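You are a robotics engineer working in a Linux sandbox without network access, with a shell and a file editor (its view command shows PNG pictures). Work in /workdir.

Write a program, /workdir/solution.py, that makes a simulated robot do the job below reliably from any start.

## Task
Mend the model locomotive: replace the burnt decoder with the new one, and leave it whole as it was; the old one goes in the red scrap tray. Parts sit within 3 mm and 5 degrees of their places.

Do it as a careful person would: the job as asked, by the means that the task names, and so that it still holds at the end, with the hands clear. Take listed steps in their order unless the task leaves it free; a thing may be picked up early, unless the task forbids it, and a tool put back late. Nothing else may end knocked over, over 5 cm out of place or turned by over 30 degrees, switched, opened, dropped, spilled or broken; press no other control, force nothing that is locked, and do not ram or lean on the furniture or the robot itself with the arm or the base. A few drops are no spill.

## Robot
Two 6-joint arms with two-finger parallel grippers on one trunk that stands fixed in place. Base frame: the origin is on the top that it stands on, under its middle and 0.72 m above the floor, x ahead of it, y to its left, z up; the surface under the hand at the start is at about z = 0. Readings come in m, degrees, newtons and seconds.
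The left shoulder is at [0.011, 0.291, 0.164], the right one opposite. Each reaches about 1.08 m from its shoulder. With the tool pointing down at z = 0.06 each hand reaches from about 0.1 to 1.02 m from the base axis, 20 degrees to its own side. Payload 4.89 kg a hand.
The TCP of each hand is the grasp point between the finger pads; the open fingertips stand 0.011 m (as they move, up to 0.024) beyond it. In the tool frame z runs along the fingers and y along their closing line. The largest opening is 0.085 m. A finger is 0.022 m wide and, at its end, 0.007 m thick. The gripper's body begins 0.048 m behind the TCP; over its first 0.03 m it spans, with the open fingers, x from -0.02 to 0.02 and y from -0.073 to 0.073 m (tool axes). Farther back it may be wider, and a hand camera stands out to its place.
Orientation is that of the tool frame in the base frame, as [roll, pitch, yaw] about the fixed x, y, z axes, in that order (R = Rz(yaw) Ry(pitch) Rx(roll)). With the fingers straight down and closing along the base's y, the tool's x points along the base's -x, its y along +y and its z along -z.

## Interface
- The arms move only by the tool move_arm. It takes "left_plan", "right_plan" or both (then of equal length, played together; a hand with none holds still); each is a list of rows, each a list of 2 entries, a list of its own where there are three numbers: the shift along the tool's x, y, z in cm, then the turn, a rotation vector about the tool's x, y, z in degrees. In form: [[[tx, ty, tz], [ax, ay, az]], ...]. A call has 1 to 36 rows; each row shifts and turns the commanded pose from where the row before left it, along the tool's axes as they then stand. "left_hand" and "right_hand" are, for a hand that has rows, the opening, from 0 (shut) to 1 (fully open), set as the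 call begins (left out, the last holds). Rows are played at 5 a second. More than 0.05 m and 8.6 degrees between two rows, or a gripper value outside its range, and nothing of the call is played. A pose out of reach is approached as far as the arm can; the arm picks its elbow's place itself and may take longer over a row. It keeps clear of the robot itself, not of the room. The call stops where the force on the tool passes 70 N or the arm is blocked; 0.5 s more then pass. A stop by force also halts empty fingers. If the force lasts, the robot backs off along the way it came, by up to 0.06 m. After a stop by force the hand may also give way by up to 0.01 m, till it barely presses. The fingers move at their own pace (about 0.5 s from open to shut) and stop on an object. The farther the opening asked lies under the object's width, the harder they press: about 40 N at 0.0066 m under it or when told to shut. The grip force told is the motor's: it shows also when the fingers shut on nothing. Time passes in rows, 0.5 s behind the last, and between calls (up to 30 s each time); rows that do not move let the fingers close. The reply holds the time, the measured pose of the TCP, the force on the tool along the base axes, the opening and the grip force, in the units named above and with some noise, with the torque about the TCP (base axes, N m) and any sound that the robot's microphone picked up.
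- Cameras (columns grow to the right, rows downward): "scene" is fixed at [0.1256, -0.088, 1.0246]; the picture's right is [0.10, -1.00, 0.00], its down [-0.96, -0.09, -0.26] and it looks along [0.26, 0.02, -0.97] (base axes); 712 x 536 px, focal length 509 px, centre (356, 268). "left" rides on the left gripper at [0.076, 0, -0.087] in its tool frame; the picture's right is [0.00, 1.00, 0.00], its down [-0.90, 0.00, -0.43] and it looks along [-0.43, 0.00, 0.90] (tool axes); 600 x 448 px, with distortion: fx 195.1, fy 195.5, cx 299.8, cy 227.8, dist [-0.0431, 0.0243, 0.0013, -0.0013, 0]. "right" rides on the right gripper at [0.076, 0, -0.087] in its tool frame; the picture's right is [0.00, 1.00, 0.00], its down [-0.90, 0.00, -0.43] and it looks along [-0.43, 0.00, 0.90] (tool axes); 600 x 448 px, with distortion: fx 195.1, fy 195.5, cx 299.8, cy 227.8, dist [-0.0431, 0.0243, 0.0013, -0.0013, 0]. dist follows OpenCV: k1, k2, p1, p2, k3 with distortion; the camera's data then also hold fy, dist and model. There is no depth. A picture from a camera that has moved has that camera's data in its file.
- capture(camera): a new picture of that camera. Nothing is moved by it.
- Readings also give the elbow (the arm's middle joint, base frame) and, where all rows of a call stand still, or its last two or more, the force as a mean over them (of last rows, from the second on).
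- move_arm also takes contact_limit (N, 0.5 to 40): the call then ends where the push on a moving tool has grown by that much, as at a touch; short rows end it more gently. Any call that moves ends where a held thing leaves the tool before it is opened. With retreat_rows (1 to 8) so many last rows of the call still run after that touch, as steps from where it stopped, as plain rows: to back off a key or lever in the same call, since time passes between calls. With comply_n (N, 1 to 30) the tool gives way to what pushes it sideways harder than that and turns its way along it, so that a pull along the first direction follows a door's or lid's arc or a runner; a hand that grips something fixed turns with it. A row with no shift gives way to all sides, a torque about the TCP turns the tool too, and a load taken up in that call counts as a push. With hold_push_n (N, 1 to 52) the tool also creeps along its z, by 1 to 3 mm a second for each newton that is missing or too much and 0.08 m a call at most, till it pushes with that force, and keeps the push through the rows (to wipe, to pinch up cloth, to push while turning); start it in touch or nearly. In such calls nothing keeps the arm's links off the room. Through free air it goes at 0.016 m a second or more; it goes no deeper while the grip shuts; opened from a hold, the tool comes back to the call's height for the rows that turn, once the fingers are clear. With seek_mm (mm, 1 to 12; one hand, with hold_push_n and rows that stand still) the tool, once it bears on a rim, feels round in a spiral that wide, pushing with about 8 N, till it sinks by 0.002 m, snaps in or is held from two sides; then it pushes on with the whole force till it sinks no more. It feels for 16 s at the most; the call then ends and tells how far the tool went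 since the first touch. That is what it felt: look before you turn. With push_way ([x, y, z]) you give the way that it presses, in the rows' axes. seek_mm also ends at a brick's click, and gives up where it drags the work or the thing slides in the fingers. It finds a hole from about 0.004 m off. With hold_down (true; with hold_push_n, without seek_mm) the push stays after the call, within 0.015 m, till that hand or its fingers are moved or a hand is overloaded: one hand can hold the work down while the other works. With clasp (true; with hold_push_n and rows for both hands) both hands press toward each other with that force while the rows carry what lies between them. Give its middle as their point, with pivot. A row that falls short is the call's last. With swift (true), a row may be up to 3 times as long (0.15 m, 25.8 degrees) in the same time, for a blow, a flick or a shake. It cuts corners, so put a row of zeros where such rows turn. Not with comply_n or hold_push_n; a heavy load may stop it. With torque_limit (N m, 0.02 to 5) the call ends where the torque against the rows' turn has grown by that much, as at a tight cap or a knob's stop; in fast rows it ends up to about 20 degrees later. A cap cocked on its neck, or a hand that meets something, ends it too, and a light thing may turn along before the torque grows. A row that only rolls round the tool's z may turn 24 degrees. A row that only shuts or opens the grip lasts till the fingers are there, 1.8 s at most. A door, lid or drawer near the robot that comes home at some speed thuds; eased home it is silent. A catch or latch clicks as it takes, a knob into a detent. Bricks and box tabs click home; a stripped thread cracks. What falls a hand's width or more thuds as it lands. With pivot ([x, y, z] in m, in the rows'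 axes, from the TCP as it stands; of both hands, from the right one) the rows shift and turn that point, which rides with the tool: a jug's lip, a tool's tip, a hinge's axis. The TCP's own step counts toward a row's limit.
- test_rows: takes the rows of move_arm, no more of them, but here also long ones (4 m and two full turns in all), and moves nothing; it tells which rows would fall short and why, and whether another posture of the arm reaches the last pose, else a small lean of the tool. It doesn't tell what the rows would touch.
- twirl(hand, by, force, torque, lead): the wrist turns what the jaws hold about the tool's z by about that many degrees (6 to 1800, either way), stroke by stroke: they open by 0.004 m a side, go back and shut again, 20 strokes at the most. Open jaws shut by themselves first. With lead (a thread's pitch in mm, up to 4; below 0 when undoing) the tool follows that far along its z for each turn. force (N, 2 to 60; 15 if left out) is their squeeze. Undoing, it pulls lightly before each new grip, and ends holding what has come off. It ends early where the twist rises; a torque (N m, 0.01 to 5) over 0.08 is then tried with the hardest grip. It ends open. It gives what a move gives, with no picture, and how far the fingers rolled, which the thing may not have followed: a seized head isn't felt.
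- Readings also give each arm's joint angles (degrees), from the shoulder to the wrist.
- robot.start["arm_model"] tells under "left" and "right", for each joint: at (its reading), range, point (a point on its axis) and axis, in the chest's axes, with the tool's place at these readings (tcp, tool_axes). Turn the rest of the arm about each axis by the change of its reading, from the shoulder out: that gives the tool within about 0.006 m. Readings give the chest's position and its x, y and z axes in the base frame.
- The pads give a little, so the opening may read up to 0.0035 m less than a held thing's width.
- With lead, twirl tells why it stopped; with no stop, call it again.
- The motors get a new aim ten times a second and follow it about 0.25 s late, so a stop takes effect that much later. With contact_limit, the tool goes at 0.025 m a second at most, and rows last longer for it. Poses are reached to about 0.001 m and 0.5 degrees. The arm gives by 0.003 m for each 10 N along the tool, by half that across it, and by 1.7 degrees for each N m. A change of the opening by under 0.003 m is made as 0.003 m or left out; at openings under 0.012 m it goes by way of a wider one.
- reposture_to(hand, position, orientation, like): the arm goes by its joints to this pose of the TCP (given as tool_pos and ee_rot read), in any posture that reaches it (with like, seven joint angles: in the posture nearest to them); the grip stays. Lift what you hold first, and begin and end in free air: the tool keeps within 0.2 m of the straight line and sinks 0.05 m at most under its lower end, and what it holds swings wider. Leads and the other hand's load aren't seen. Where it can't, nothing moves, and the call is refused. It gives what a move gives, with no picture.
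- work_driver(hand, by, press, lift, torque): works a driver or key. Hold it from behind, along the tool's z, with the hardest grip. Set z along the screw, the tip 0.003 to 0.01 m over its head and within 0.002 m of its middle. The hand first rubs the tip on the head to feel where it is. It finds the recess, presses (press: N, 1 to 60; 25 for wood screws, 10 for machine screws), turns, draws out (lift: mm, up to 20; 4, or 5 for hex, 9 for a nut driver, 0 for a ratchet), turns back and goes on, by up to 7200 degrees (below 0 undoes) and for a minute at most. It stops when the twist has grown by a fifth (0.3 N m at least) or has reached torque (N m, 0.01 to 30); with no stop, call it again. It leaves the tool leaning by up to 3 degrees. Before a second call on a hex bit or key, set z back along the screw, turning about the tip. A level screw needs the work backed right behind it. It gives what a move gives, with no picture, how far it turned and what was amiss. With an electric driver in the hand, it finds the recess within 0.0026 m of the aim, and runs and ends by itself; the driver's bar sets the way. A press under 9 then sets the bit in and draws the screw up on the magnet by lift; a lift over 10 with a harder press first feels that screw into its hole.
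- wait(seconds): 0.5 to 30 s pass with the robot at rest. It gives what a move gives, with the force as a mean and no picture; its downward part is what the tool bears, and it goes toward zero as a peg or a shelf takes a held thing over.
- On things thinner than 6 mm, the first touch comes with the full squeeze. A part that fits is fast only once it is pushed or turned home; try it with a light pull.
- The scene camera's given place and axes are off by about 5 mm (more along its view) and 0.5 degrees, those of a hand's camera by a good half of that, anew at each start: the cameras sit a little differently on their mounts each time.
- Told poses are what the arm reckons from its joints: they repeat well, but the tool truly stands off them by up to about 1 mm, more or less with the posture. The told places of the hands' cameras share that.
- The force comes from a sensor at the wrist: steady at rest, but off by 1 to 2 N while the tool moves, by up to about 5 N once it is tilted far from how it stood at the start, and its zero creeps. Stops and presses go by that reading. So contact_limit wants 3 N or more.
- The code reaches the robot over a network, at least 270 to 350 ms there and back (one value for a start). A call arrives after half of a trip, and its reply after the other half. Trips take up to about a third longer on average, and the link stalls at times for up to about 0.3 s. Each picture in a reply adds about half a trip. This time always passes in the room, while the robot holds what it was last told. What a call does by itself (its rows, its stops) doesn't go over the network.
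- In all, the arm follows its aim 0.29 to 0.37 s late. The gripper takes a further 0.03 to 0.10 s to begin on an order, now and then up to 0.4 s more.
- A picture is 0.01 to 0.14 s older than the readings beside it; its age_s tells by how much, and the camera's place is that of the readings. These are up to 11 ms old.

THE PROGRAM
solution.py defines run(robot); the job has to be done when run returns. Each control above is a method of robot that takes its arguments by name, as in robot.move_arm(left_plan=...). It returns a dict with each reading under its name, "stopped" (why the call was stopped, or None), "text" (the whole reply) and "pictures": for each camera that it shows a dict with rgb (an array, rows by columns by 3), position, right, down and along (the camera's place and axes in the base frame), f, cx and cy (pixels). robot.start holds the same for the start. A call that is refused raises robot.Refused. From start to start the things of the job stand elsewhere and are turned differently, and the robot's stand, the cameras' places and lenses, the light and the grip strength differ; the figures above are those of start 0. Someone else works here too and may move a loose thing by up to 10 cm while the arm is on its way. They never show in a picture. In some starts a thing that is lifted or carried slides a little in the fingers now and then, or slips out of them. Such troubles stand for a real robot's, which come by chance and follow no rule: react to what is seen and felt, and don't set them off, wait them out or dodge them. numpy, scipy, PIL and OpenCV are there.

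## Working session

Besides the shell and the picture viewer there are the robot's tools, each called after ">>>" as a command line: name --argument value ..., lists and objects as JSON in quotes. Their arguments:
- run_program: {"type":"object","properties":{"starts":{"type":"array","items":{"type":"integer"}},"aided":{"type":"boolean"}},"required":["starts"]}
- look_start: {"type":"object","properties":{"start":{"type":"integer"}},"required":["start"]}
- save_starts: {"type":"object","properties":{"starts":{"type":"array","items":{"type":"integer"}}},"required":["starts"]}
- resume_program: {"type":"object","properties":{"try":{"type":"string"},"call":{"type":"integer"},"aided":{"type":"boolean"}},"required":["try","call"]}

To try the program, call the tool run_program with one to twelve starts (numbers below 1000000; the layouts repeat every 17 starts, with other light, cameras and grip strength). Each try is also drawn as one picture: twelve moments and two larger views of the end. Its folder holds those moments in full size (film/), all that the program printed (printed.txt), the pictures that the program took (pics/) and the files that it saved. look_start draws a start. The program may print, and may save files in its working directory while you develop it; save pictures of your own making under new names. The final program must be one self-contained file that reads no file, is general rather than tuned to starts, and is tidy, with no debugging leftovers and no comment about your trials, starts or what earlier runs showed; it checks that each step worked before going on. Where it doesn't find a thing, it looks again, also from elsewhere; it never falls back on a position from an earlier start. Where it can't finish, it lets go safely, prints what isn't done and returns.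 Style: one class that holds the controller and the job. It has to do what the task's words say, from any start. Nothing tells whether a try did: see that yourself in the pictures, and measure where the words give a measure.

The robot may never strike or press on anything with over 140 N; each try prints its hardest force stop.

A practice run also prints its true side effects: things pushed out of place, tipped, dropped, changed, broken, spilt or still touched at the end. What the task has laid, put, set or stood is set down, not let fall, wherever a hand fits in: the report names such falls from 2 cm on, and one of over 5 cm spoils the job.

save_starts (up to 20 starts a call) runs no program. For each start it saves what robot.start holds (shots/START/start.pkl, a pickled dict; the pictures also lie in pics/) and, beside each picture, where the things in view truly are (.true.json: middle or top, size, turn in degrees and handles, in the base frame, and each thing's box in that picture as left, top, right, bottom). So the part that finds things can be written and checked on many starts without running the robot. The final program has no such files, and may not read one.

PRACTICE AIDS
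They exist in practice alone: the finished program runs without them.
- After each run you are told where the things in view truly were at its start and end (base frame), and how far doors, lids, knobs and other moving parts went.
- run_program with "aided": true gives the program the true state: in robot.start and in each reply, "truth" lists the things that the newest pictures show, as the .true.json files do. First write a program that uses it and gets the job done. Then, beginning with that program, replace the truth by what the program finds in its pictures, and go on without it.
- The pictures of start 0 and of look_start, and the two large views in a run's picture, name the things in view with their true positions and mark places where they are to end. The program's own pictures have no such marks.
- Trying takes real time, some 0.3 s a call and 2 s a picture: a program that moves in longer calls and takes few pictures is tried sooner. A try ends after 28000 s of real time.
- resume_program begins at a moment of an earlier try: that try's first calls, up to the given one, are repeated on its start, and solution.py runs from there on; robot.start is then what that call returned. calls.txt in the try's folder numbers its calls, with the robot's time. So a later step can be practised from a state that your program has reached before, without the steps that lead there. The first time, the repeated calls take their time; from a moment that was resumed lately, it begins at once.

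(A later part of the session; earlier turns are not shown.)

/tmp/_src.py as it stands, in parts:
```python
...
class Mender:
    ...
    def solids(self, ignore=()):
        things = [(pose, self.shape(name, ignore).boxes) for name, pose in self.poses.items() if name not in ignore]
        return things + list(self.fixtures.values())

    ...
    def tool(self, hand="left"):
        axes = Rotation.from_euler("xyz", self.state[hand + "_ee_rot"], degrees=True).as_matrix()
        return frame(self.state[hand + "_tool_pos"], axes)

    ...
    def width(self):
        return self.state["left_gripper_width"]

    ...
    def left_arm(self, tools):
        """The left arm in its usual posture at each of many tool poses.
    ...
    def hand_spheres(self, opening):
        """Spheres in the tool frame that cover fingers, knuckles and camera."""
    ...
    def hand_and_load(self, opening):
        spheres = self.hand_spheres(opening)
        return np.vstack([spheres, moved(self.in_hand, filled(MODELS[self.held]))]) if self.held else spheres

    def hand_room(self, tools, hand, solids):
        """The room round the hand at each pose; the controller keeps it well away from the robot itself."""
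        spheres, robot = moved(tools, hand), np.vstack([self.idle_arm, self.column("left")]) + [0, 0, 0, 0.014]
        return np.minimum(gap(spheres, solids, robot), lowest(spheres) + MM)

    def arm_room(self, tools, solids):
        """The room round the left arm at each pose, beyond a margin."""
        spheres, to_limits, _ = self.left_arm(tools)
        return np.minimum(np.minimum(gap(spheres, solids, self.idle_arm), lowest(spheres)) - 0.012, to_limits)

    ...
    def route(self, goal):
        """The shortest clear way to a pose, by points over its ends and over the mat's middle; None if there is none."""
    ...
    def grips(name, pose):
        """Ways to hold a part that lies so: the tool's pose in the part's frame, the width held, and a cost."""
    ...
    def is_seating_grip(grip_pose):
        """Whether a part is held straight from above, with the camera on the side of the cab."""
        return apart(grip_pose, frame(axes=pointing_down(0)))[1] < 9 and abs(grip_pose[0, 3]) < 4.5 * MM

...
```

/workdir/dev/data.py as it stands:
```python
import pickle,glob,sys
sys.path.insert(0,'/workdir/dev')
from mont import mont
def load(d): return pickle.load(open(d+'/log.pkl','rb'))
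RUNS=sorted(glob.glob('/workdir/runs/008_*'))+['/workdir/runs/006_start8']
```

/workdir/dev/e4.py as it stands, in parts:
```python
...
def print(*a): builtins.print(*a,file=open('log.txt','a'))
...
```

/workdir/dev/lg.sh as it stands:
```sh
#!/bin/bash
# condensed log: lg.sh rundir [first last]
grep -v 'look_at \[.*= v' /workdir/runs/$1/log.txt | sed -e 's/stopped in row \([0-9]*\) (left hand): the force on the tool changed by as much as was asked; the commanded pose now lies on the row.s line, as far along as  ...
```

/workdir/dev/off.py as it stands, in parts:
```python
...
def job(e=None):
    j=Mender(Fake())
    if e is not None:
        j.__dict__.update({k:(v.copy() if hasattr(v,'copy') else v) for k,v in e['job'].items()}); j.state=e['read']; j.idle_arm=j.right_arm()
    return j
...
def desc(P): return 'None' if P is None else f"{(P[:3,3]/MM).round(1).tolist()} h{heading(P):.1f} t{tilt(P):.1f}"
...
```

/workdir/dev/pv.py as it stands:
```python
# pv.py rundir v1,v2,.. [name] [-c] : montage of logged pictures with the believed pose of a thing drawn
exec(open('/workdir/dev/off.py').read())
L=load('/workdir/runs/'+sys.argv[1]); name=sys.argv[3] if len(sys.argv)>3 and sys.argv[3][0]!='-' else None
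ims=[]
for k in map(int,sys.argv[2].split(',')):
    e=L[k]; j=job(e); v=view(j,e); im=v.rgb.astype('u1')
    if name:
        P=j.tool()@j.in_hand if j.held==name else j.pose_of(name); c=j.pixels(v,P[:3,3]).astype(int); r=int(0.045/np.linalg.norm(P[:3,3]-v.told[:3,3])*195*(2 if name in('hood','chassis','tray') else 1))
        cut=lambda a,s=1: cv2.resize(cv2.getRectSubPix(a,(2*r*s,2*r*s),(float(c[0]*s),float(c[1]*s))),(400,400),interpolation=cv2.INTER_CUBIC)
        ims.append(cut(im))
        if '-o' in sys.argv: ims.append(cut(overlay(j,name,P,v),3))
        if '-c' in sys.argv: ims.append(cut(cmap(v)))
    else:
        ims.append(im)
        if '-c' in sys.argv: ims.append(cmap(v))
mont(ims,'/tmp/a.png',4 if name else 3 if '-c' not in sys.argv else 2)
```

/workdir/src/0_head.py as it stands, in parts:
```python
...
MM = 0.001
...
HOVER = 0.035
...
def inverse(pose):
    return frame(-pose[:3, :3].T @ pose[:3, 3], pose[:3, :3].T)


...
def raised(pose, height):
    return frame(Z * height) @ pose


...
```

>>> run_program --starts '[5,10,12,16]' --aided true

```text
start 5: the program ran to its end; ended at 2132 s after 1049 calls; force stops 0; side effects: none; picture: runs/012_start5/film.png
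truly, at the start (base frame, m): locomotive chassis middle [0.169, 0.039, 0.056], turned -98.0 degrees; new decoder middle [0.114, -0.274, 0.009], turned 64.0 degrees; engine hood middle [0.165, 0.015, 0.077], turned -98.0 degrees; loco scrap top [0.186, -0.288, 0.004], turned -91.0 degrees; locomotive leaflet middle [0.364, -0.127, 0.133], turned -87.0 degrees; red scrap tray middle [0.186, -0.288, 0.013], turned -91.0 degrees
truly, at the end (base frame, m): locomotive chassis middle [0.168, 0.039, 0.056], turned -98.0 degrees; new decoder middle [0.179, -0.16, 0.009], turned 120.0 degrees; engine hood middle [0.361, 0.24, 0.025], turned -100.0 degrees; burnt decoder middle [0.186, -0.289, 0.013], turned -91.0 degrees; loco scrap top [0.186, -0.288, 0.004], turned -91.0 degrees; locomotive leaflet middle [0.364, -0.127, 0.133], turned -87.0 degrees; red scrap tray middle [0.186, -0.288, 0.013], turned -91.0 degrees
Stopped, as the new decoder could not be taken the right way up. Not done: fitting the new decoder, putting the hood back, checking the scrap tray.

start 10: the program ran to its end; ended at 327 s after 154 calls; force stops 0; side effects: none; picture: runs/012_start10/film.png
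truly, at the start (base frame, m): locomotive chassis middle [0.306, -0.003, 0.056], turned -128.0 degrees; new decoder middle [0.257, -0.339, 0.009], turned -24.0 degrees; engine hood middle [0.292, -0.022, 0.077], turned -128.0 degrees; loco scrap top [0.382, -0.256, 0.004], turned -178.0 degrees; locomotive leaflet middle [0.572, -0.102, 0.133], turned -92.0 degrees; red scrap tray middle [0.382, -0.256, 0.013], turned -178.0 degrees; decoder holder middle [0.264, -0.269, 0.006], turned -85.0 degrees
truly, at the end (base frame, m): locomotive chassis middle [0.313, 0.008, 0.056], turned -128.0 degrees; engine hood middle [0.299, -0.011, 0.077], turned -128.0 degrees; burnt decoder middle [0.382, -0.257, 0.013], turned -118.0 degrees; loco scrap top [0.382, -0.256, 0.004], turned -178.0 degrees; locomotive leaflet middle [0.572, -0.102, 0.133], turned -92.0 degrees; decoder holder middle [0.264, -0.269, 0.006], turned -85.0 degrees; red scrap tray middle [0.382, -0.256, 0.013], turned -178.0 degrees
The new decoder is in, the hood is back on and the old decoder lies in the scrap tray.

start 12: the program ran to its end; ended at 281 s after 133 calls; force stops 0; side effects: none; picture: runs/012_start12/film.png
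truly, at the start (base frame, m): locomotive chassis middle [0.207, 0.043, 0.056], turned -131.0 degrees; new decoder middle [0.139, -0.246, 0.015], turned -104.0 degrees; engine hood middle [0.191, 0.025, 0.077], turned -131.0 degrees; loco scrap top [0.267, -0.303, 0.004], turned -95.0 degrees; locomotive leaflet middle [0.467, -0.163, 0.133], turned -92.0 degrees; red scrap tray middle [0.267, -0.303, 0.013], turned -95.0 degrees
truly, at the end (base frame, m): locomotive chassis middle [0.207, 0.044, 0.056], turned -131.0 degrees; engine hood middle [0.191, 0.025, 0.077], turned -131.0 degrees; burnt decoder middle [0.271, -0.282, 0.013], turned -125.0 degrees; loco scrap top [0.267, -0.303, 0.004], turned -95.0 degrees; locomotive leaflet middle [0.467, -0.163, 0.133], turned -92.0 degrees; decoder holder middle [0.139, -0.246, 0.006], turned -104.0 degrees; red scrap tray middle [0.267, -0.303, 0.013], turned -95.0 degrees
The new decoder is in, the hood is back on and the old decoder lies in the scrap tray.

start 16: the program ran to its end; ended at 284 s after 133 calls; force stops 0; side effects: none; picture: runs/012_start16/film.png
truly, at the start (base frame, m): locomotive chassis middle [0.225, 0.028, 0.056], turned -137.0 degrees; new decoder middle [0.31, -0.236, 0.009], turned -141.0 degrees; engine hood middle [0.207, 0.011, 0.077], turned -137.0 degrees; loco scrap top [0.387, -0.332, 0.004], turned -94.0 degrees; locomotive leaflet middle [0.568, -0.053, 0.133], turned -90.0 degrees; red scrap tray middle [0.387, -0.332, 0.013], turned -94.0 degrees; decoder holder middle [0.247, -0.285, 0.006], turned -96.0 degrees
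truly, at the end (base frame, m): locomotive chassis middle [0.224, 0.028, 0.056], turned -137.0 degrees; engine hood middle [0.207, 0.011, 0.077], turned -137.0 degrees; burnt decoder middle [0.387, -0.333, 0.013], turned -124.0 degrees; loco scrap top [0.387, -0.332, 0.004], turned -94.0 degrees; locomotive leaflet middle [0.568, -0.053, 0.133], turned -90.0 degrees; decoder holder middle [0.247, -0.285, 0.006], turned -96.0 degrees
The new decoder is in, the hood is back on and the old decoder lies in the scrap tray.
```

```bash
cd /workdir; dev/lg.sh 012_start5 | grep -n -A75 '> fit_new' | head -130
```

```text
56:121.2 #59 > fit_new_decoder 
57- 121.2 #59 > examine new 3
58-  rec new [v20] = True [116.5,-276.0,10.6]h63.9t76.2 TRUE [0.114,-0.274,0.009] 64.0 90
59-  rec new [v20,v21] = True [117.0,-276.0,9.2]h64.7t75.5 TRUE [0.114,-0.274,0.009] 64.0 90
60-  rec new [v20,v21,v22] = True [116.1,-275.7,8.8]h64.2t87.4 TRUE [0.114,-0.274,0.009] 64.0 90
61- read_label [v20,v21,v22] = 0 
62- best_grip new list360 = grip([0.0,21.4,-3.8]h90.0t80.0 [ 77.  77. -64.] o0.042 c8.08)  (3.6s)
63- 137.4 #66 > pick new grip([0.0,21.4,-3.8]h90.0t80.0 [ 77.  77. -64.] o0.042 c8.08)
64-  confirm new v23 = None [116.1,-275.3,8.8]h64.2t87.4 TRUE [0.114,-0.274,0.009] 64.0 90
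65-  settle  = None [-0.11 -0.02 -0.08] [ 0.23  0.1  -0.07] #70
66- pick new grip([0.0,21.4,-3.8]h90.0t80.0 [ 77.  77. -64.] o0.042 c8.08) = None [ 0.18 -0.01 21.65] TRUE [0.114,-0.275,0.044] 64.0 90
67- 157.6 #74 > set_down list360
68-  check_load v25 = True [ 0.24  0.1  22.1 ] [-75.9 -75.6  65. ] world [116.4,-275.9,43.7]h64.1t86.4 TRUE [0.114,-0.275,0.044] 64.0 90
69-  check_load v26 = True [-1.43  0.   22.61] [-75.3 -75.   65.4] world [179.7,-159.3,44.3]h120.1t42.4 TRUE [0.178,-0.16,0.044] 120.0 47
70-      #79 168.0 {'contact_limit': 4} ["touch r22"] [0.1647,-0.1693,0.0229] [-0.2,-0.7,-0.7] 0.03
71-  feel_down [164.7,-168.9,25.3]h29.9t125.0 0.015 = -0.00241 
72-  168.0 #79 > let_go 
73- 172.4 #81 > examine new 3
74-  rec new [v27] = True [178.5,-161.5,10.2]h119.3t43.5 TRUE [0.177,-0.162,0.008] 120.0 43
75-  rec new [v27,v28] = True [179.0,-161.1,11.1]h119.1t42.6 TRUE [0.177,-0.162,0.008] 120.0 43
76-  rec new [v27,v28,v29] = True [178.9,-161.1,11.1]h119.2t42.3 TRUE [0.177,-0.162,0.008] 120.0 43 (1.0s)
77- read_label [v27,v28,v29] = 0.2803 
78- best_grip new = None 
79- best_grip new list216 = grip([-0.0,8.7,15.1]h90.0t150.0 [ 24. -24.  88.] o0.042 c1.24)  (3.6s)
80- 186.2 #88 > pick new grip([-0.0,8.7,15.1]h90.0t150.0 [ 24. -24.  88.] o0.042 c1.24)
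81-  confirm new v30 = None [178.7,-160.7,11.1]h119.5t42.3 TRUE [0.177,-0.162,0.008] 120.0 43
82-  settle  = None [ 0.96 -0.06 -0.2 ] [ 0.02  0.03 -0.35] #94
83- pick new grip([-0.0,8.7,15.1]h90.0t150.0 [ 24. -24.  88.] o0.042 c1.24) = None [ 0.83  0.49 17.45] TRUE [0.177,-0.162,0.043] 120.0 43
84- 210.2 #98 > set_down list216
85-  check_load v32 = True [ 0.56  0.47 17.92] [-23.7  24.  -88. ] world [178.7,-160.8,45.1]h119.5t42.7 TRUE [0.177,-0.162,0.043] 120.0 43
86-  check_load v33 = True [ 0.91  0.46 17.78] [-25.   25.4 -87.8] world [179.4,-160.1,47.5]h120.4t1.6 TRUE [0.18,-0.16,0.044] 120.0 1
87-      #103 219.4 {'contact_limit': 4} ["touch r21"] [0.1727,-0.1645,0.0278] [-0.8,-1.0,0.1] 0.03
88-  feel_down [172.7,-164.8,27.5]h-150.4t147.9 0.015 = 0.0002668 
89-  219.4 #103 > let_go 
90- 223.8 #105 > examine new 3
91-  rec new [v34] = True [180.5,-159.5,11.4]h119.2t0.4 TRUE [0.181,-0.16,0.009] 119.0 0
92-  rec new [v34,v35] = True [180.5,-159.8,11.7]h119.0t0.7 TRUE [0.181,-0.16,0.009] 119.0 0
93-  rec new [v34,v35,v36] = True [180.4,-159.9,11.8]h119.0t0.2 TRUE [0.181,-0.16,0.009] 119.0 0
94- read_label [v34,v35,v36] = 1.135 
95- best_grip new = None 
96- best_grip new list72 = grip([0.0,-0.0,16.0]h-0.0t180.0 [  -0.   -0. -180.] o0.030 c0.01) 
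97- 235.9 #112 > pick new grip([0.0,-0.0,16.0]h-0.0t180.0 [  -0.   -0. -180.] o0.030 c0.01)
98-  confirm new v37 = None [180.4,-160.2,11.8]h118.8t0.2 TRUE [0.181,-0.16,0.009] 119.0 0
99-  settle  = None [-0.06  0.42 -0.74] [-0.06 -0.09 -0.11] #118
100- pick new grip([0.0,-0.0,16.0]h-0.0t180.0 [  -0.   -0. -180.] o0.030 c0.01) = None [-0.37 -0.16 15.27] TRUE [0.18,-0.16,0.044] 119.0 1
101- 259.5 #122 > set_down list72
102-  check_load v39 = True [-0.64 -0.03 15.8 ] [ -1.3  -0.1 179.9] world [180.2,-160.7,45.9]h119.0t0.8 TRUE [0.18,-0.16,0.044] 119.0 1
103-  check_load v40 = True [-0.67 -0.24 15.87] [ -1.3  -0.1 179.9] world [179.7,-160.4,47.5]h120.0t0.1 TRUE [0.18,-0.16,0.045] 120.0 1
104-      #127 267.4 {'contact_limit': 4} ["touch r20"] [0.1801,-0.1594,0.0272] [-0.1,0.2,0.1] 0.018
105-  feel_down [180.0,-159.5,27.9]h119.9t179.1 0.015 = -0.000677 
106-  267.4 #127 > let_go 
107- 271.8 #129 > examine new 3
108-  rec new [v41] = True [179.8,-159.4,11.2]h119.5t0.5 TRUE [0.18,-0.159,0.009] 120.0 0
109-  rec new [v41,v42] = True [179.5,-159.1,12.3]h119.5t1.6 TRUE [0.18,-0.159,0.009] 120.0 0
110-  rec new [v41,v42,v43] = True [179.3,-159.5,11.7]h119.7t1.7 TRUE [0.18,-0.159,0.009] 120.0 0
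111- read_label [v41,v42,v43] = 1.059 
112- best_grip new = None 
113- best_grip new list72 = grip([0.0,-0.0,16.0]h-0.0t180.0 [  -0.   -0. -180.] o0.030 c0.00) 
114- 283.4 #136 > pick new grip([0.0,-0.0,16.0]h-0.0t180.0 [  -0.   -0. -180.] o0.030 c0.00)
115-  confirm new v44 = None [179.6,-159.8,11.7]h119.3t1.7 TRUE [0.18,-0.159,0.009] 120.0 0
116-  settle  = None [ 0.32 -0.18 -0.17] [0.14 0.44 0.11] #141
117- pick new grip([0.0,-0.0,16.0]h-0.0t180.0 [  -0.   -0. -180.] o0.030 c0.00) = None [ 0.22 -0.1  15.83] TRUE [0.179,-0.159,0.045] 120.0 3
118- 306.0 #145 > set_down list72
119-  check_load v46 = True [ 0.   -0.63 15.75] [  -0.7   -0.6 -179.9] world [179.1,-159.7,47.0]h119.3t1.9 TRUE [0.179,-0.159,0.045] 120.0 3
120-  check_load v47 = True [-0.16 -0.33 15.71] [  -0.6   -0.6 -179.9] world [180.3,-159.9,46.6]h119.8t0.4 TRUE [0.18,-0.16,0.044] 120.0 2
121-      #150 314.0 {'contact_limit': 4} ["touch r21"] [0.1808,-0.1599,0.0272] [0.2,-0.3,0.5] 0.018
122-  feel_down [180.2,-159.6,27.7]h120.1t179.5 0.015 = -0.0005042 
123-  314.0 #150 > let_go 
124- 318.4 #152 > examine new 3
125-  rec new [v48] = True [180.5,-160.0,11.3]h120.2t0.2 TRUE [0.181,-0.16,0.009] 121.0 0
126-  rec new [v48,v49] = True [180.4,-159.9,11.9]h120.2t1.0 TRUE [0.181,-0.16,0.009] 121.0 0
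127-  rec new [v48,v49,v50] = True [180.3,-160.0,11.8]h120.2t1.4 TRUE [0.181,-0.16,0.009] 121.0 0
128- read_label [v48,v49,v50] = 1.109 
129- best_grip new = None 
130- best_grip new list72 = grip([0.0,-0.0,16.0]h-0.0t180.0 [  -0.   -0. -180.] o0.030 c0.00) 
131- 329.8 #159 > pick new grip([0.0,-0.0,16.0]h-0.0t180.0 [  -0.   -0. -180.] o0.030 c0.00)
--
160:413.3 #199 > fit_new_decoder 
161- 413.3 #199 > examine new 3
162-  rec new [v62] = True [180.9,-159.5,11.4]h119.6t0.1 TRUE [0.181,-0.16,0.009] 120.0 0
163-  rec new [v62,v63] = True [180.7,-159.4,12.1]h119.6t0.9 TRUE [0.181,-0.16,0.009] 120.0 0
164-  rec new [v62,v63,v64] = True [180.7,-159.4,12.0]h119.7t1.2 TRUE [0.181,-0.16,0.009] 120.0 0
165- read_label [v62,v63,v64] = 1.023 
166- best_grip new = None 
167- best_grip new list72 = grip([0.0,-0.0,16.0]h-0.0t180.0 [  -0.   -0. -180.] o0.030 c0.00) 
168- 424.9 #206 > pick new grip([0.0,-0.0,16.0]h-0.0t180.0 [  -0.   -0. -180.] o0.030 c0.00)
169-  confirm new v65 = None [180.5,-159.6,12.0]h119.8t1.2 TRUE [0.181,-0.16,0.009] 120.0 0
170-  settle  = None [-0.6   0.25  0.15] [ 0.05 -0.09 -0.07] #211
171- pick new grip([0.0,-0.0,16.0]h-0.0t180.0 [  -0.   -0. -180.] o0.030 c0.00) = None [-0.51  0.36 16.17] TRUE [0.181,-0.16,0.044] 119.0 0
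172- 447.5 #215 > set_down list72
173-  check_load v67 = True [-0.6   0.01 16.56] [ -0.9  -0.1 179.9] world [180.5,-160.4,46.6]h119.8t1.4 TRUE [0.18,-0.16,0.044] 119.0 0
174-  check_load v68 = True [-0.63 -0.09 16.61] [ -0.8  -0.1 179.8] world [180.0,-160.4,47.6]h120.2t0.5 TRUE [0.18,-0.16,0.045] 120.0 1
175-      #220 455.4 {'contact_limit': 4} ["touch r20"] [0.18,-0.1594,0.0283] [0.2,-0.3,0.0] 0.018
176-  feel_down [179.8,-159.6,28.6]h119.8t179.5 0.015 = -0.0003137 
177-  455.4 #220 > let_go 
178- 459.8 #222 > examine new 3
179-  rec new [v69] = True [179.6,-159.5,11.4]h119.6t0.2 TRUE [0.18,-0.16,0.009] 120.0 0
180-  rec new [v69,v70] = True [179.5,-159.4,11.9]h119.5t0.9 TRUE [0.18,-0.16,0.009] 120.0 0
181-  rec new [v69,v70,v71] = True [179.4,-159.4,11.8]h119.6t0.9 TRUE [0.18,-0.16,0.009] 120.0 0
182- read_label [v69,v70,v71] = 1.062 
183- best_grip new = None 
184- best_grip new list72 = grip([0.0,-0.0,16.0]h-0.0t180.0 [  -0.   -0. -180.] o0.030 c0.00) 
185- 471.2 #229 > pick new grip([0.0,-0.0,16.0]h-0.0t180.0 [  -0.   -0. -180.] o0.030 c0.00)
186-  confirm new v72 = None [179.4,-159.5,11.8]h119.7t0.9 TRUE [0.18,-0.16,0.009] 120.0 0
187-  settle  = None [0.04 0.29 0.26] [-0.11  0.02 -0.07] #235
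188- pick new grip([0.0,-0.0,16.0]h-0.0t180.0 [  -0.   -0. -180.] o0.030 c0.00) = None [-0.2  -0.16 16.26] TRUE [0.18,-0.16,0.044] 120.0 1
189- 495.4 #239 > set_down list72
190-  check_load v74 = True [-0.42 -0.3  16.46] [ -0.1   0.1 179.9] world [180.0,-160.3,46.4]h119.7t0.9 TRUE [0.18,-0.16,0.044] 120.0 1
191-  check_load v75 = True [-0.81 -0.54 16.26] [ -0.1   0.1 179.8] world [180.1,-159.9,47.4]h120.2t0.3 TRUE [0.18,-0.16,0.045] 120.0 2
192-      #244 503.6 {'contact_limit': 4} ["touch r21"] [0.18,-0.1594,0.028] [0.0,-0.1,0.2] 0.018
193-  feel_down [180.1,-159.0,28.3]h119.8t179.9 0.015 = -0.0002633 
194-  503.6 #244 > let_go 
195- 508.0 #246 > examine new 3
196-  rec new [v76] = True [179.7,-159.9,11.2]h119.5t0.3 TRUE [0.18,-0.16,0.009] 120.0 0
197-  rec new [v76,v77] = True [179.5,-159.7,12.0]h119.6t1.1 TRUE [0.18,-0.16,0.009] 120.0 0
198-  rec new [v76,v77,v78] = True [179.4,-159.9,11.8]h119.6t1.4 TRUE [0.18,-0.16,0.009] 120.0 0
199- read_label [v76,v77,v78] = 1.05 
200- best_grip new = None 
201- best_grip new list72 = grip([0.0,-0.0,16.0]h-0.0t180.0 [  -0.   -0. -180.] o0.030 c0.00) 
202- 519.7 #253 > pick new grip([0.0,-0.0,16.0]h-0.0t180.0 [  -0.   -0. -180.] o0.030 c0.00)
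203-  confirm new v79 = None [179.5,-160.0,11.8]h119.7t1.4 TRUE [0.18,-0.16,0.009] 120.0 0
204-  settle  = None [0.17 0.12 0.52] [-0.11  0.41 -0.25] #259
205- pick new grip([0.0,-0.0,16.0]h-0.0t180.0 [  -0.   -0. -180.] o0.030 c0.00) = None [-0.05 -0.1  16.52] TRUE [0.18,-0.16,0.044] 119.0 0
206- 544.3 #263 > set_down list72
207-  check_load v81 = True [-0.56 -0.06 16.16] [ -1.2   0.6 179.7] world [179.5,-160.3,47.2]h119.7t1.5 TRUE [0.18,-0.16,0.044] 119.0 0
208-  check_load v82 = True [-0.7  -0.09 16.31] [ -1.4   0.6 179.7] world [180.3,-159.8,46.9]h120.2t0.4 TRUE [0.18,-0.159,0.044] 120.0 1
209-      #268 552.5 {'contact_limit': 4} ["touch r21"] [0.1804,-0.1597,0.0281] [0.1,-0.4,0.1] 0.018
210-  feel_down [179.9,-159.5,28.3]h119.7t179.0 0.015 = -0.0002173 
211-  552.5 #268 > let_go 
212- 556.9 #270 > examine new 3
```

```bash
cd /workdir && grep -n 'TRUTH\|!!\|END\|leant\|Trace' runs/012_start1[026]/log.txt | cut -c1-200; dev/lg.sh 012_start10 | grep -B6 -A14 'TRUTH moved loco' | head -60
```

```text
runs/012_start10/log.txt:156:END 326.5 calls 154 pics 48 cpu 23
runs/012_start12/log.txt:136:END 280.4 calls 133 pics 41 cpu 19
runs/012_start16/log.txt:136:END 284.2 calls 133 pics 41 cpu 19
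```

```bash
cd /workdir && dev/lg.sh 012_start10 | grep -v 'settle\|> examine' | cut -c1-170 | tail -75; cat > /tmp/t8.py <<'EOF'
exec(open('/workdir/dev/off.py').read())
L=load('/workdir/runs/012_start5'); j=job(L[37]); n='new decoder'
g=min((g for g in j.grips(n,j.poses[n]) if j.is_seating_grip(g.pose)),key=lambda g:g.cost)
T=np.array([raised(j.poses[n]@g.pose,u) for u in (0,HOVER)])
print(j.hand_room(T,j.hand_spheres(0.03),j.solids([n])), j.arm_room(T,j.solids([n])), j.left_arm(T)[1:], j.route(T[1]) is not None)
EOF
python3 /tmp/t8.py
```

```text
 pick old grip([-0.0,0.0,18.1]h180.0t180.0 [0. 0. 0.] o0.030 c0.25) = None [-0.06  0.11 18.  ] TRUE [0.285,-0.029,0.099] -128.0 0
  rec tray [v15] = True [382.6,-256.8,0.0]h-178.2t0.0 TRUE [0.382,-0.256,0.013] -178.0 0
 101.7 #51 > set_down list216 tray
  check_load v16 = True [ 0.27  0.11 20.74] [-0.1  0.1 -0.3] world [381.3,-265.0,108.5]h-127.6t9.8 TRUE [0.381,-0.266,0.106] -128.0 10
  confirm tray v17 = None [382.6,-256.8,0.0]h-178.2t0.0 TRUE [0.382,-0.256,0.013] -178.0 0
  check_load v17 = True [ 0.26  0.18 20.49] [-0.1 -0.5 -0.3] world [383.1,-257.4,51.3]h-117.9t0.6 TRUE [0.383,-0.258,0.049] -118.0 0
      #56 111.0 {'contact_limit': 4} ["touch r22"] [0.3818,-0.2569,0.0361] [-0.2,-0.6,-0.3] 0.018
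  feel_down [382.3,-257.1,36.5]h61.6t179.5 0.015 = -0.0003826 
  111.0 #56 > let_go 
  rec old [v18] = True [380.7,-258.1,18.2]h-115.5t19.5 TRUE [0.382,-0.257,0.013] -118.0 0
  rec old [v18,v19] = True [381.7,-256.5,15.9]h-118.4t0.9 TRUE [0.382,-0.257,0.013] -118.0 0
 rec tray [v18,v19] = True [381.9,-256.1,0.0]h-177.6t0.0 TRUE [0.382,-0.256,0.013] -178.0 0
121.6 #62 > fit_new_decoder 
  rec new [v20] = True [257.1,-338.5,11.3]h-23.5t1.1 TRUE [0.257,-0.339,0.009] -24.0 0
  rec new [v20,v21] = True [257.2,-338.1,11.9]h-23.4t3.8 TRUE [0.257,-0.339,0.009] -24.0 0
  rec new [v20,v21,v22] = True [257.2,-338.1,11.9]h-23.5t4.0 TRUE [0.257,-0.339,0.009] -24.0 0
 read_label [v20,v21,v22] = 1.193 
 best_grip new = None 
 best_grip new list90 = grip([6.2,0.0,17.0]h180.0t160.0 [ 0. 20.  0.] o0.030 c0.81)  (1.5s)
 138.6 #69 > pick new grip([6.2,0.0,17.0]h180.0t160.0 [ 0. 20.  0.] o0.030 c0.81)
  confirm new v23 = None [257.3,-338.0,11.9]h-23.5t4.0 TRUE [0.257,-0.339,0.009] -24.0 0
 pick new grip([6.2,0.0,17.0]h180.0t160.0 [ 0. 20.  0.] o0.030 c0.81) = None [ 0.33  0.09 17.69] TRUE [0.257,-0.338,0.045] -24.0 4
 162.5 #79 > set_down list90
  check_load v25 = True [-0.25  0.39 18.14] [ -0.2 -19.8  -0.1] world [257.7,-337.7,46.6]h-23.5t4.1 TRUE [0.257,-0.338,0.045] -24.0 4
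  check_load v26 = True [-0.81  0.67 18.56] [ -0.2 -19.3  -0.1] world [218.9,-160.1,46.3]h-19.9t0.6 TRUE [0.218,-0.16,0.044] -20.0 1
      #84 172.4 {'contact_limit': 4} ["touch r22"] [0.2258,-0.1627,0.0292] [0.7,0.0,-0.2] 0.018
  feel_down [224.8,-162.4,29.8]h159.9t160.7 0.015 = -0.0005851 
  172.4 #84 > let_go 
  rec new [v27] = True [220.3,-160.3,11.3]h-19.6t1.5 TRUE [0.22,-0.161,0.009] -20.0 0
  rec new [v27,v28] = True [220.1,-160.1,11.5]h-19.5t2.2 TRUE [0.22,-0.161,0.009] -20.0 0
  rec new [v27,v28,v29] = True [220.2,-160.1,11.5]h-19.5t1.9 TRUE [0.22,-0.161,0.009] -20.0 0
 read_label [v27,v28,v29] = 1.331 
 best_grip new = grip([-0.0,0.0,16.0]h180.0t180.0 [0. 0. 0.] o0.030 c0.00) 
 188.6 #93 > pick new grip([-0.0,0.0,16.0]h180.0t180.0 [0. 0. 0.] o0.030 c0.00)
  confirm new v30 = None [220.6,-160.1,11.5]h-19.6t1.9 TRUE [0.22,-0.161,0.009] -20.0 0
 pick new grip([-0.0,0.0,16.0]h180.0t180.0 [0. 0. 0.] o0.030 c0.00) = None [-0.83  0.44 16.51] TRUE [0.221,-0.16,0.044] -20.0 3
 212.7 #103 > press_home new 0.02 0
  check_load v32 = True [-0.76  0.48 16.4 ] [-0.4  0.6 -0. ] world [220.9,-160.1,46.3]h-19.6t1.9 TRUE [0.221,-0.16,0.044] -20.0 3
  check_load v33 = True [-0.22  0.17 16.32] [-0.4  0.9 -0. ] world [284.9,-28.8,88.0]h-127.3t0.4 TRUE [0.285,-0.029,0.086] -127.0 1
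  confirm chassis v33 = None [313.2,8.0,0.0]h-127.8t0.0 TRUE [0.313,0.008,0.056] -128.0 0
  check_load v34 = True [ 0.04 -0.11 16.65] [-0.4  0.9  0. ] world [283.9,-29.1,78.8]h-127.9t0.3 TRUE [0.284,-0.029,0.077] -128.0 1
      #113 230.7 {'contact_limit': 4} ["touch r13"] [0.2845,-0.0295,0.0841] [-0.4,-0.4,0.8] 0.018
  feel_down [284.8,-29.1,83.6]h52.2t179.0 0.004 = 0.0004544 
      #114 233.2 {'hold_push_n': 26} ['heard: snap'] [0.2846,-0.0292,0.0826] [-5.5,5.3,25.5] 0.018
  233.2 #114 > let_go 
 238.0 #116 > check_seated new
   rec new [v35] = True [284.6,-28.4,67.5]h-127.6t1.3 TRUE [0.285,-0.029,0.064] -128.0 0
   rec new [v35,v36] = True [284.4,-28.9,66.9]h-127.4t0.3 TRUE [0.285,-0.029,0.064] -128.0 0
 check_seated new = None [0.313,0.008,0.056] TRUE [0.285,-0.029,0.064] -128.0 0 (1.5s)
244.2 #120 > put_hood_on 
  rec hood [v37] = True [400.1,180.0,19.2]h-120.2t0.6 TRUE [0.4,0.18,0.025] -120.0 0
  rec hood [v37,v38] = True [400.3,180.0,19.0]h-119.9t1.2 TRUE [0.4,0.18,0.025] -120.0 0
 best_grip hood = grip([-0.0,0.0,9.7]h180.0t180.0 [0. 0. 0.] o0.052 c0.00) 
 254.4 #125 > pick hood grip([-0.0,0.0,9.7]h180.0t180.0 [0. 0. 0.] o0.052 c0.00)
  confirm hood v39 = None [400.3,180.0,19.0]h-119.9t1.2 TRUE [0.4,0.18,0.025] -120.0 0
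 pick hood grip([-0.0,0.0,9.7]h180.0t180.0 [0. 0. 0.] o0.052 c0.00) = None [-0.14  0.19  9.56] TRUE [0.401,0.179,0.06] -120.0 1
 274.5 #133 > press_home hood 0.075 0.0015
  check_load v41 = True [-0.01  0.17 10.86] [-0.1  1.2 -0.2] world [400.5,179.6,53.4]h-120.1t1.8 TRUE [0.401,0.179,0.06] -120.0 1
  check_load v42 = True [ 0.28 -0.09 15.41] [-0.1 -0.1 -0.4] world [296.5,-11.8,140.7]h-127.0t1.1 TRUE [0.297,-0.012,0.146] -127.0 1
  confirm chassis v42 = None [313.5,8.5,0.0]h-127.3t0.0 TRUE [0.313,0.008,0.056] -128.0 0
  check_load v43 = True [-0.98  0.19 15.79] [-0.1  0.4 -0.2] world [296.6,-13.1,83.3]h-127.7t0.5 TRUE [0.297,-0.013,0.089] -128.0 1
      #142 292.5 {'contact_limit': 4} ["touch r8"] [0.2988,-0.0105,0.0905] [0.1,-0.8,0.0] 0.04
  feel_down [299.4,-9.8,86.8]h52.5t179.6 0.004 = 0.003714 
      #143 300.6 {'hold_push_n': 26,'seek_mm': 3} ['the left tool went since the first touch: [-0.0003,-0.0001,-0.0011]','heard: snap','stopped in row 8 (left hand): it s
  300.6 #143 > let_go 
 304.9 #145 > check_seated hood
   rec hood [v44] = True [298.5,-11.0,70.7]h-127.7t0.2 TRUE [0.299,-0.011,0.077] -128.0 0
   rec hood [v44,v45] = True [298.4,-10.8,70.7]h-127.7t0.9 TRUE [0.299,-0.011,0.077] -128.0 0
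 check_seated hood = None [0.313,0.008,0.056] TRUE [0.299,-0.011,0.077] -128.0 0 (1.3s)
311.2 #149 > scrap_old_decoder 
  rec old [v46] = True [381.0,-256.5,17.4]h-118.4t2.5 TRUE [0.382,-0.257,0.013] -118.0 0
  rec old [v46,v47] = True [381.4,-256.5,16.5]h-118.9t2.7 TRUE [0.382,-0.257,0.013] -118.0 0
 rec tray [v46,v47] = True [382.6,-255.0,0.0]h-176.0t0.0 TRUE [0.382,-0.256,0.013] -178.0 0
320.1 #153 > withdraw 
END 326.5 calls 154 pics 48 cpu 23
[0.00498304 0.03998304] [-0.04747553 -0.04747553] (array([-0.04747553, -0.04747553]), array([-240.99059066, -240.99059066])) True
```

```bash
cd /workdir && dev/lg.sh 012_start10 | grep -v '> examine' | cut -c1-190 | sed -n 12,50p; python3 dev/pv.py 012_start10 7,8,9,10,11,12
```

```text
   rec chassis [v1,v2,v3,v4] = True [306.4,-1.1,0.0]h-127.6t0.0 TRUE [0.306,-0.003,0.056] -128.0 0
 calibrate  = None [1.37 1.6  3.54 0.37 0.05 0.09][306.5,-2.2,0.0]h-127.8t0.0 (3.0s)
 32.0 #13 > search new
  rec new [v5] = True [258.2,-336.9,14.0]h-24.4t2.3 TRUE [0.257,-0.339,0.009] -24.0 0
37.0 #15 > take_hood_off 
  rec chassis [v6] = True [305.0,-1.2,0.0]h-127.7t0.0 TRUE [0.306,-0.003,0.056] -128.0 0
 best_grip hood = grip([-0.0,0.0,9.7]h180.0t180.0 [0. 0. 0.] o0.052 c0.00) 
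 40.7 #18 > pick hood grip([-0.0,0.0,9.7]h180.0t180.0 [0. 0. 0.] o0.052 c0.00)
  confirm chassis v7 = None [306.2,-2.2,0.0]h-127.8t0.0 TRUE [0.306,-0.003,0.056] -128.0 0
  settle  = None [-0.05 -0.08 -0.17] [-0.06 -0.08  0.2 ] #23
      #26 55.8 {} ['heard: pop'] [0.2911,-0.0216,0.0925] [0.7,-0.2,-0.3] 0.04
 pick hood grip([-0.0,0.0,9.7]h180.0t180.0 [0. 0. 0.] o0.052 c0.00) = None [ 0.09 -0.02  9.5 ] TRUE [0.292,-0.021,0.112] -128.0 0
 57.7 #27 > set_down list90
  check_load v9 = True [ 0.1  -0.16  9.8 ] [0.1 0.  0.2] world [291.8,-21.2,106.0]h-127.8t0.0 TRUE [0.292,-0.021,0.112] -128.0 0
  check_load v10 = True [ 0.15 -0.07 10.77] [0.1 1.  0.4] world [399.9,180.6,52.6]h-120.2t1.1 TRUE [0.4,0.181,0.059] -120.0 0
      #32 69.8 {'contact_limit': 4} ["touch r20"] [0.4002,0.1793,0.0292] [0.3,-0.2,0.0] 0.04
  feel_down [400.1,180.0,29.8]h60.4t178.9 0.015 = -0.0006205 
  69.8 #32 > let_go 
  rec hood [v11] = True [400.3,179.6,18.8]h-119.9t0.7 TRUE [0.4,0.18,0.025] -120.0 0
75.7 #36 > scrap_old_decoder 
  rec chassis [v12] = True [312.8,7.2,0.0]h-127.6t0.0 TRUE [0.313,0.008,0.056] -128.0 0
 best_grip old = grip([-0.0,0.0,18.1]h180.0t180.0 [0. 0. 0.] o0.030 c0.25) 
 79.5 #39 > pick old grip([-0.0,0.0,18.1]h180.0t180.0 [0. 0. 0.] o0.030 c0.25)
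  confirm chassis v13 = None [313.4,8.4,0.0]h-127.5t0.0 TRUE [0.313,0.008,0.056] -128.0 0
  settle  = None [-0.04  0.07 -0.13] [ 0.14  0.02 -0.28] #45
      #47 93.7 {'left_hand': 0.0} ['heard: pop'] [0.2847,-0.0288,0.085] [-0.2,-0.3,-0.5] 0.018
 pick old grip([-0.0,0.0,18.1]h180.0t180.0 [0. 0. 0.] o0.030 c0.25) = None [-0.06  0.11 18.  ] TRUE [0.285,-0.029,0.099] -128.0 0
  rec tray [v15] = True [382.6,-256.8,0.0]h-178.2t0.0 TRUE [0.382,-0.256,0.013] -178.0 0
 101.7 #51 > set_down list216 tray
  check_load v16 = True [ 0.27  0.11 20.74] [-0.1  0.1 -0.3] world [381.3,-265.0,108.5]h-127.6t9.8 TRUE [0.381,-0.266,0.106] -128.0 10
  confirm tray v17 = None [382.6,-256.8,0.0]h-178.2t0.0 TRUE [0.382,-0.256,0.013] -178.0 0
  check_load v17 = True [ 0.26  0.18 20.49] [-0.1 -0.5 -0.3] world [383.1,-257.4,51.3]h-117.9t0.6 TRUE [0.383,-0.258,0.049] -118.0 0
      #56 111.0 {'contact_limit': 4} ["touch r22"] [0.3818,-0.2569,0.0361] [-0.2,-0.6,-0.3] 0.018
  feel_down [382.3,-257.1,36.5]h61.6t179.5 0.015 = -0.0003826 
  111.0 #56 > let_go 
  rec old [v18] = True [380.7,-258.1,18.2]h-115.5t19.5 TRUE [0.382,-0.257,0.013] -118.0 0
  rec old [v18,v19] = True [381.7,-256.5,15.9]h-118.4t0.9 TRUE [0.382,-0.257,0.013] -118.0 0
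 rec tray [v18,v19] = True [381.9,-256.1,0.0]h-177.6t0.0 TRUE [0.382,-0.256,0.013] -178.0 0
121.6 #62 > fit_new_decoder 
```

```bash
cd /workdir && python3 - <<'EOF'
exec(open('/workdir/dev/off.py').read())
L=load('/workdir/runs/012_start10')
for k in range(6,14):
    e=L[k]; t=e['truth']['locomotive chassis']; print(k,e['call'],e['read']['time_s'],t['centre'],t['yaw'],e['read']['left_tool_pos'],e['read']['left_ee_rot'],e['read']['left_ft_force'])
EOF
sed -n 24,40p runs/012_start10/calls.txt | cut -c1-200
```

```text
6 17 40.7 [0.306, -0.003, 0.056] -128.0 [0.2969, -0.0094, 0.1601] [180.0, 10.0, 44.8] [0.0, 0.2, -0.6]
7 21 45.4 [0.306, -0.003, 0.056] -128.0 [0.2904, -0.021, 0.1163] [179.7, 0.0, 52.5] [-0.3, -0.3, 0.1]
8 24 50.6 [0.306, -0.003, 0.056] -128.0 [0.2913, -0.0214, 0.0805] [179.9, 0.0, 52.4] [-0.3, -0.6, -0.1]
9 28 57.7 [0.306, -0.003, 0.056] -128.0 [0.2919, -0.0214, 0.1158] [179.9, 0.0, 52.4] [-0.6, -0.9, -0.6]
10 31 64.2 [0.313, 0.008, 0.056] -128.0 [0.3999, 0.1804, 0.0634] [179.8, 0.0, 60.2] [0.3, -0.4, -0.3]
11 36 75.7 [0.313, 0.008, 0.056] -128.0 [0.3901, 0.1609, 0.0923] [-180.0, 10.2, 60.6] [0.2, 0.0, -0.5]
12 38 79.5 [0.313, 0.008, 0.056] -128.0 [0.2992, -0.0115, 0.1608] [-179.9, 10.1, 60.6] [-0.2, -0.2, -0.5]
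13 42 84.4 [0.313, 0.008, 0.056] -128.0 [0.2843, -0.0301, 0.1209] [-179.9, -0.2, 52.1] [-0.2, -0.1, 0.5]
24 51.0 s capture
25 53.2 s move_arm
26 55.8 s move_arm
27 57.7 s move_arm
28 58.1 s capture
29 59.0 s test_rows
30 64.2 s move_arm
31 64.6 s capture
32 69.8 s move_arm
33 71.8 s move_arm
34 74.2 s move_arm
35 75.7 s move_arm
36 76.1 s capture
37 79.5 s move_arm
38 79.9 s capture
39 80.8 s test_rows
40 82.8 s move_arm
```

View /tmp/a.png

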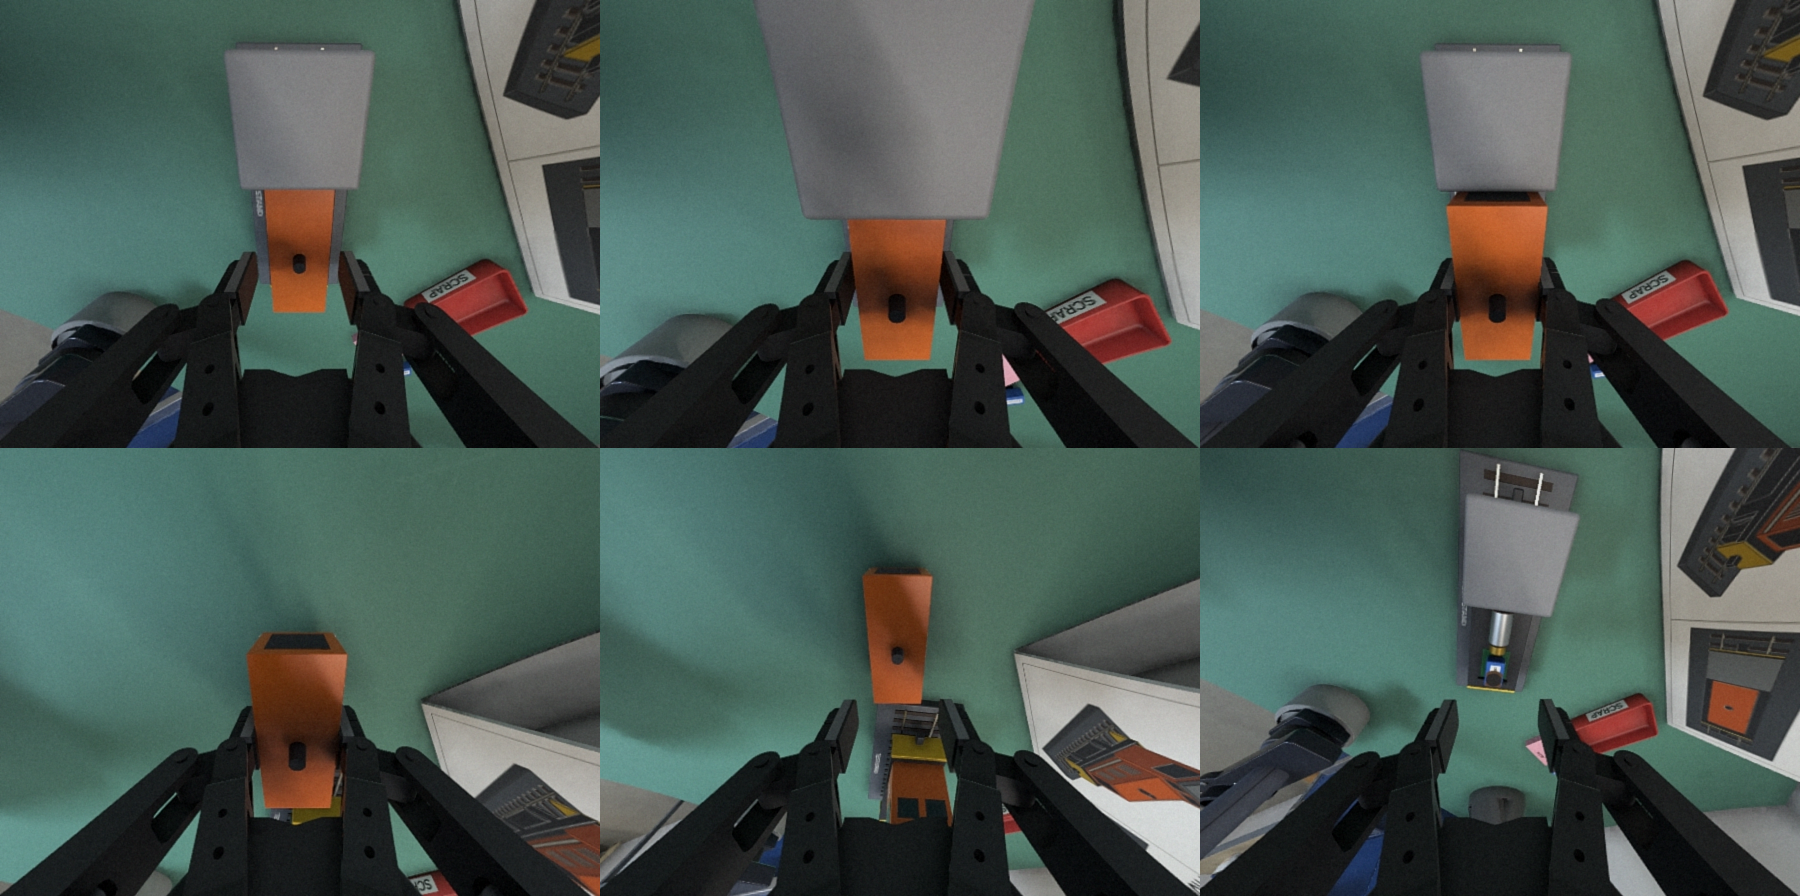

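```bash
cd /workdir && cat > /tmp/t8.py <<'EOF'
exec(open('/workdir/dev/off.py').read())
L=load('/workdir/runs/012_start10'); j=job(L[9])
r=L[10]['read']; j2=job(L[10]); goal=j2.tool()
P=j.route(goal); hand=j.hand_and_load(j.width())
for p in [j.tool()]+P: print(desc(inverse(j.poses['chassis'])@p), (j.hand_room(p[None],hand,j.solids())/MM).round(1))
EOF
python3 /tmp/t8.py
```

```text
[23.9, 0.5, 115.8] h-179.8 t179.9 [1.7]
[23.9, 0.5, 135.8] h-179.8 t179.9 [1.8]
[23.9, 0.5, 135.8] h-179.8 t179.9 [1.8]
[1.4, -3.4, 142.6] h-179.0 t179.9 [3.]
[-21.2, -7.2, 149.3] h-178.2 t179.9 [9.8]
[-43.8, -11.0, 156.1] h-177.5 t179.9 [16.5]
[-66.3, -14.9, 162.8] h-176.7 t179.9 [23.3]
[-88.9, -18.7, 169.6] h-175.9 t179.9 [30.]
[-111.5, -22.5, 176.4] h-175.1 t179.8 [36.8]
[-134.0, -26.3, 183.1] h-174.3 t179.8 [40.]
[-156.6, -30.2, 189.9] h-173.6 t179.8 [40.]
[-179.2, -34.0, 196.6] h-172.8 t179.8 [40.]
[-201.7, -37.8, 203.4] h-172.0 t179.8 [40.]
[-201.7, -37.8, 203.4] h-172.0 t179.8 [40.]
[-201.7, -37.8, 180.1] h-172.0 t179.8 [40.]
[-201.7, -37.8, 156.7] h-172.0 t179.8 [40.]
[-201.7, -37.8, 133.4] h-172.0 t179.8 [40.]
[-201.7, -37.8, 110.1] h-172.0 t179.8 [40.]
[-201.7, -37.8, 86.7] h-172.0 t179.8 [40.]
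[-201.7, -37.8, 63.4] h-172.0 t179.8 [35.8]
[-201.7, -37.8, 63.4] h-172.0 t179.8 [35.8]
```

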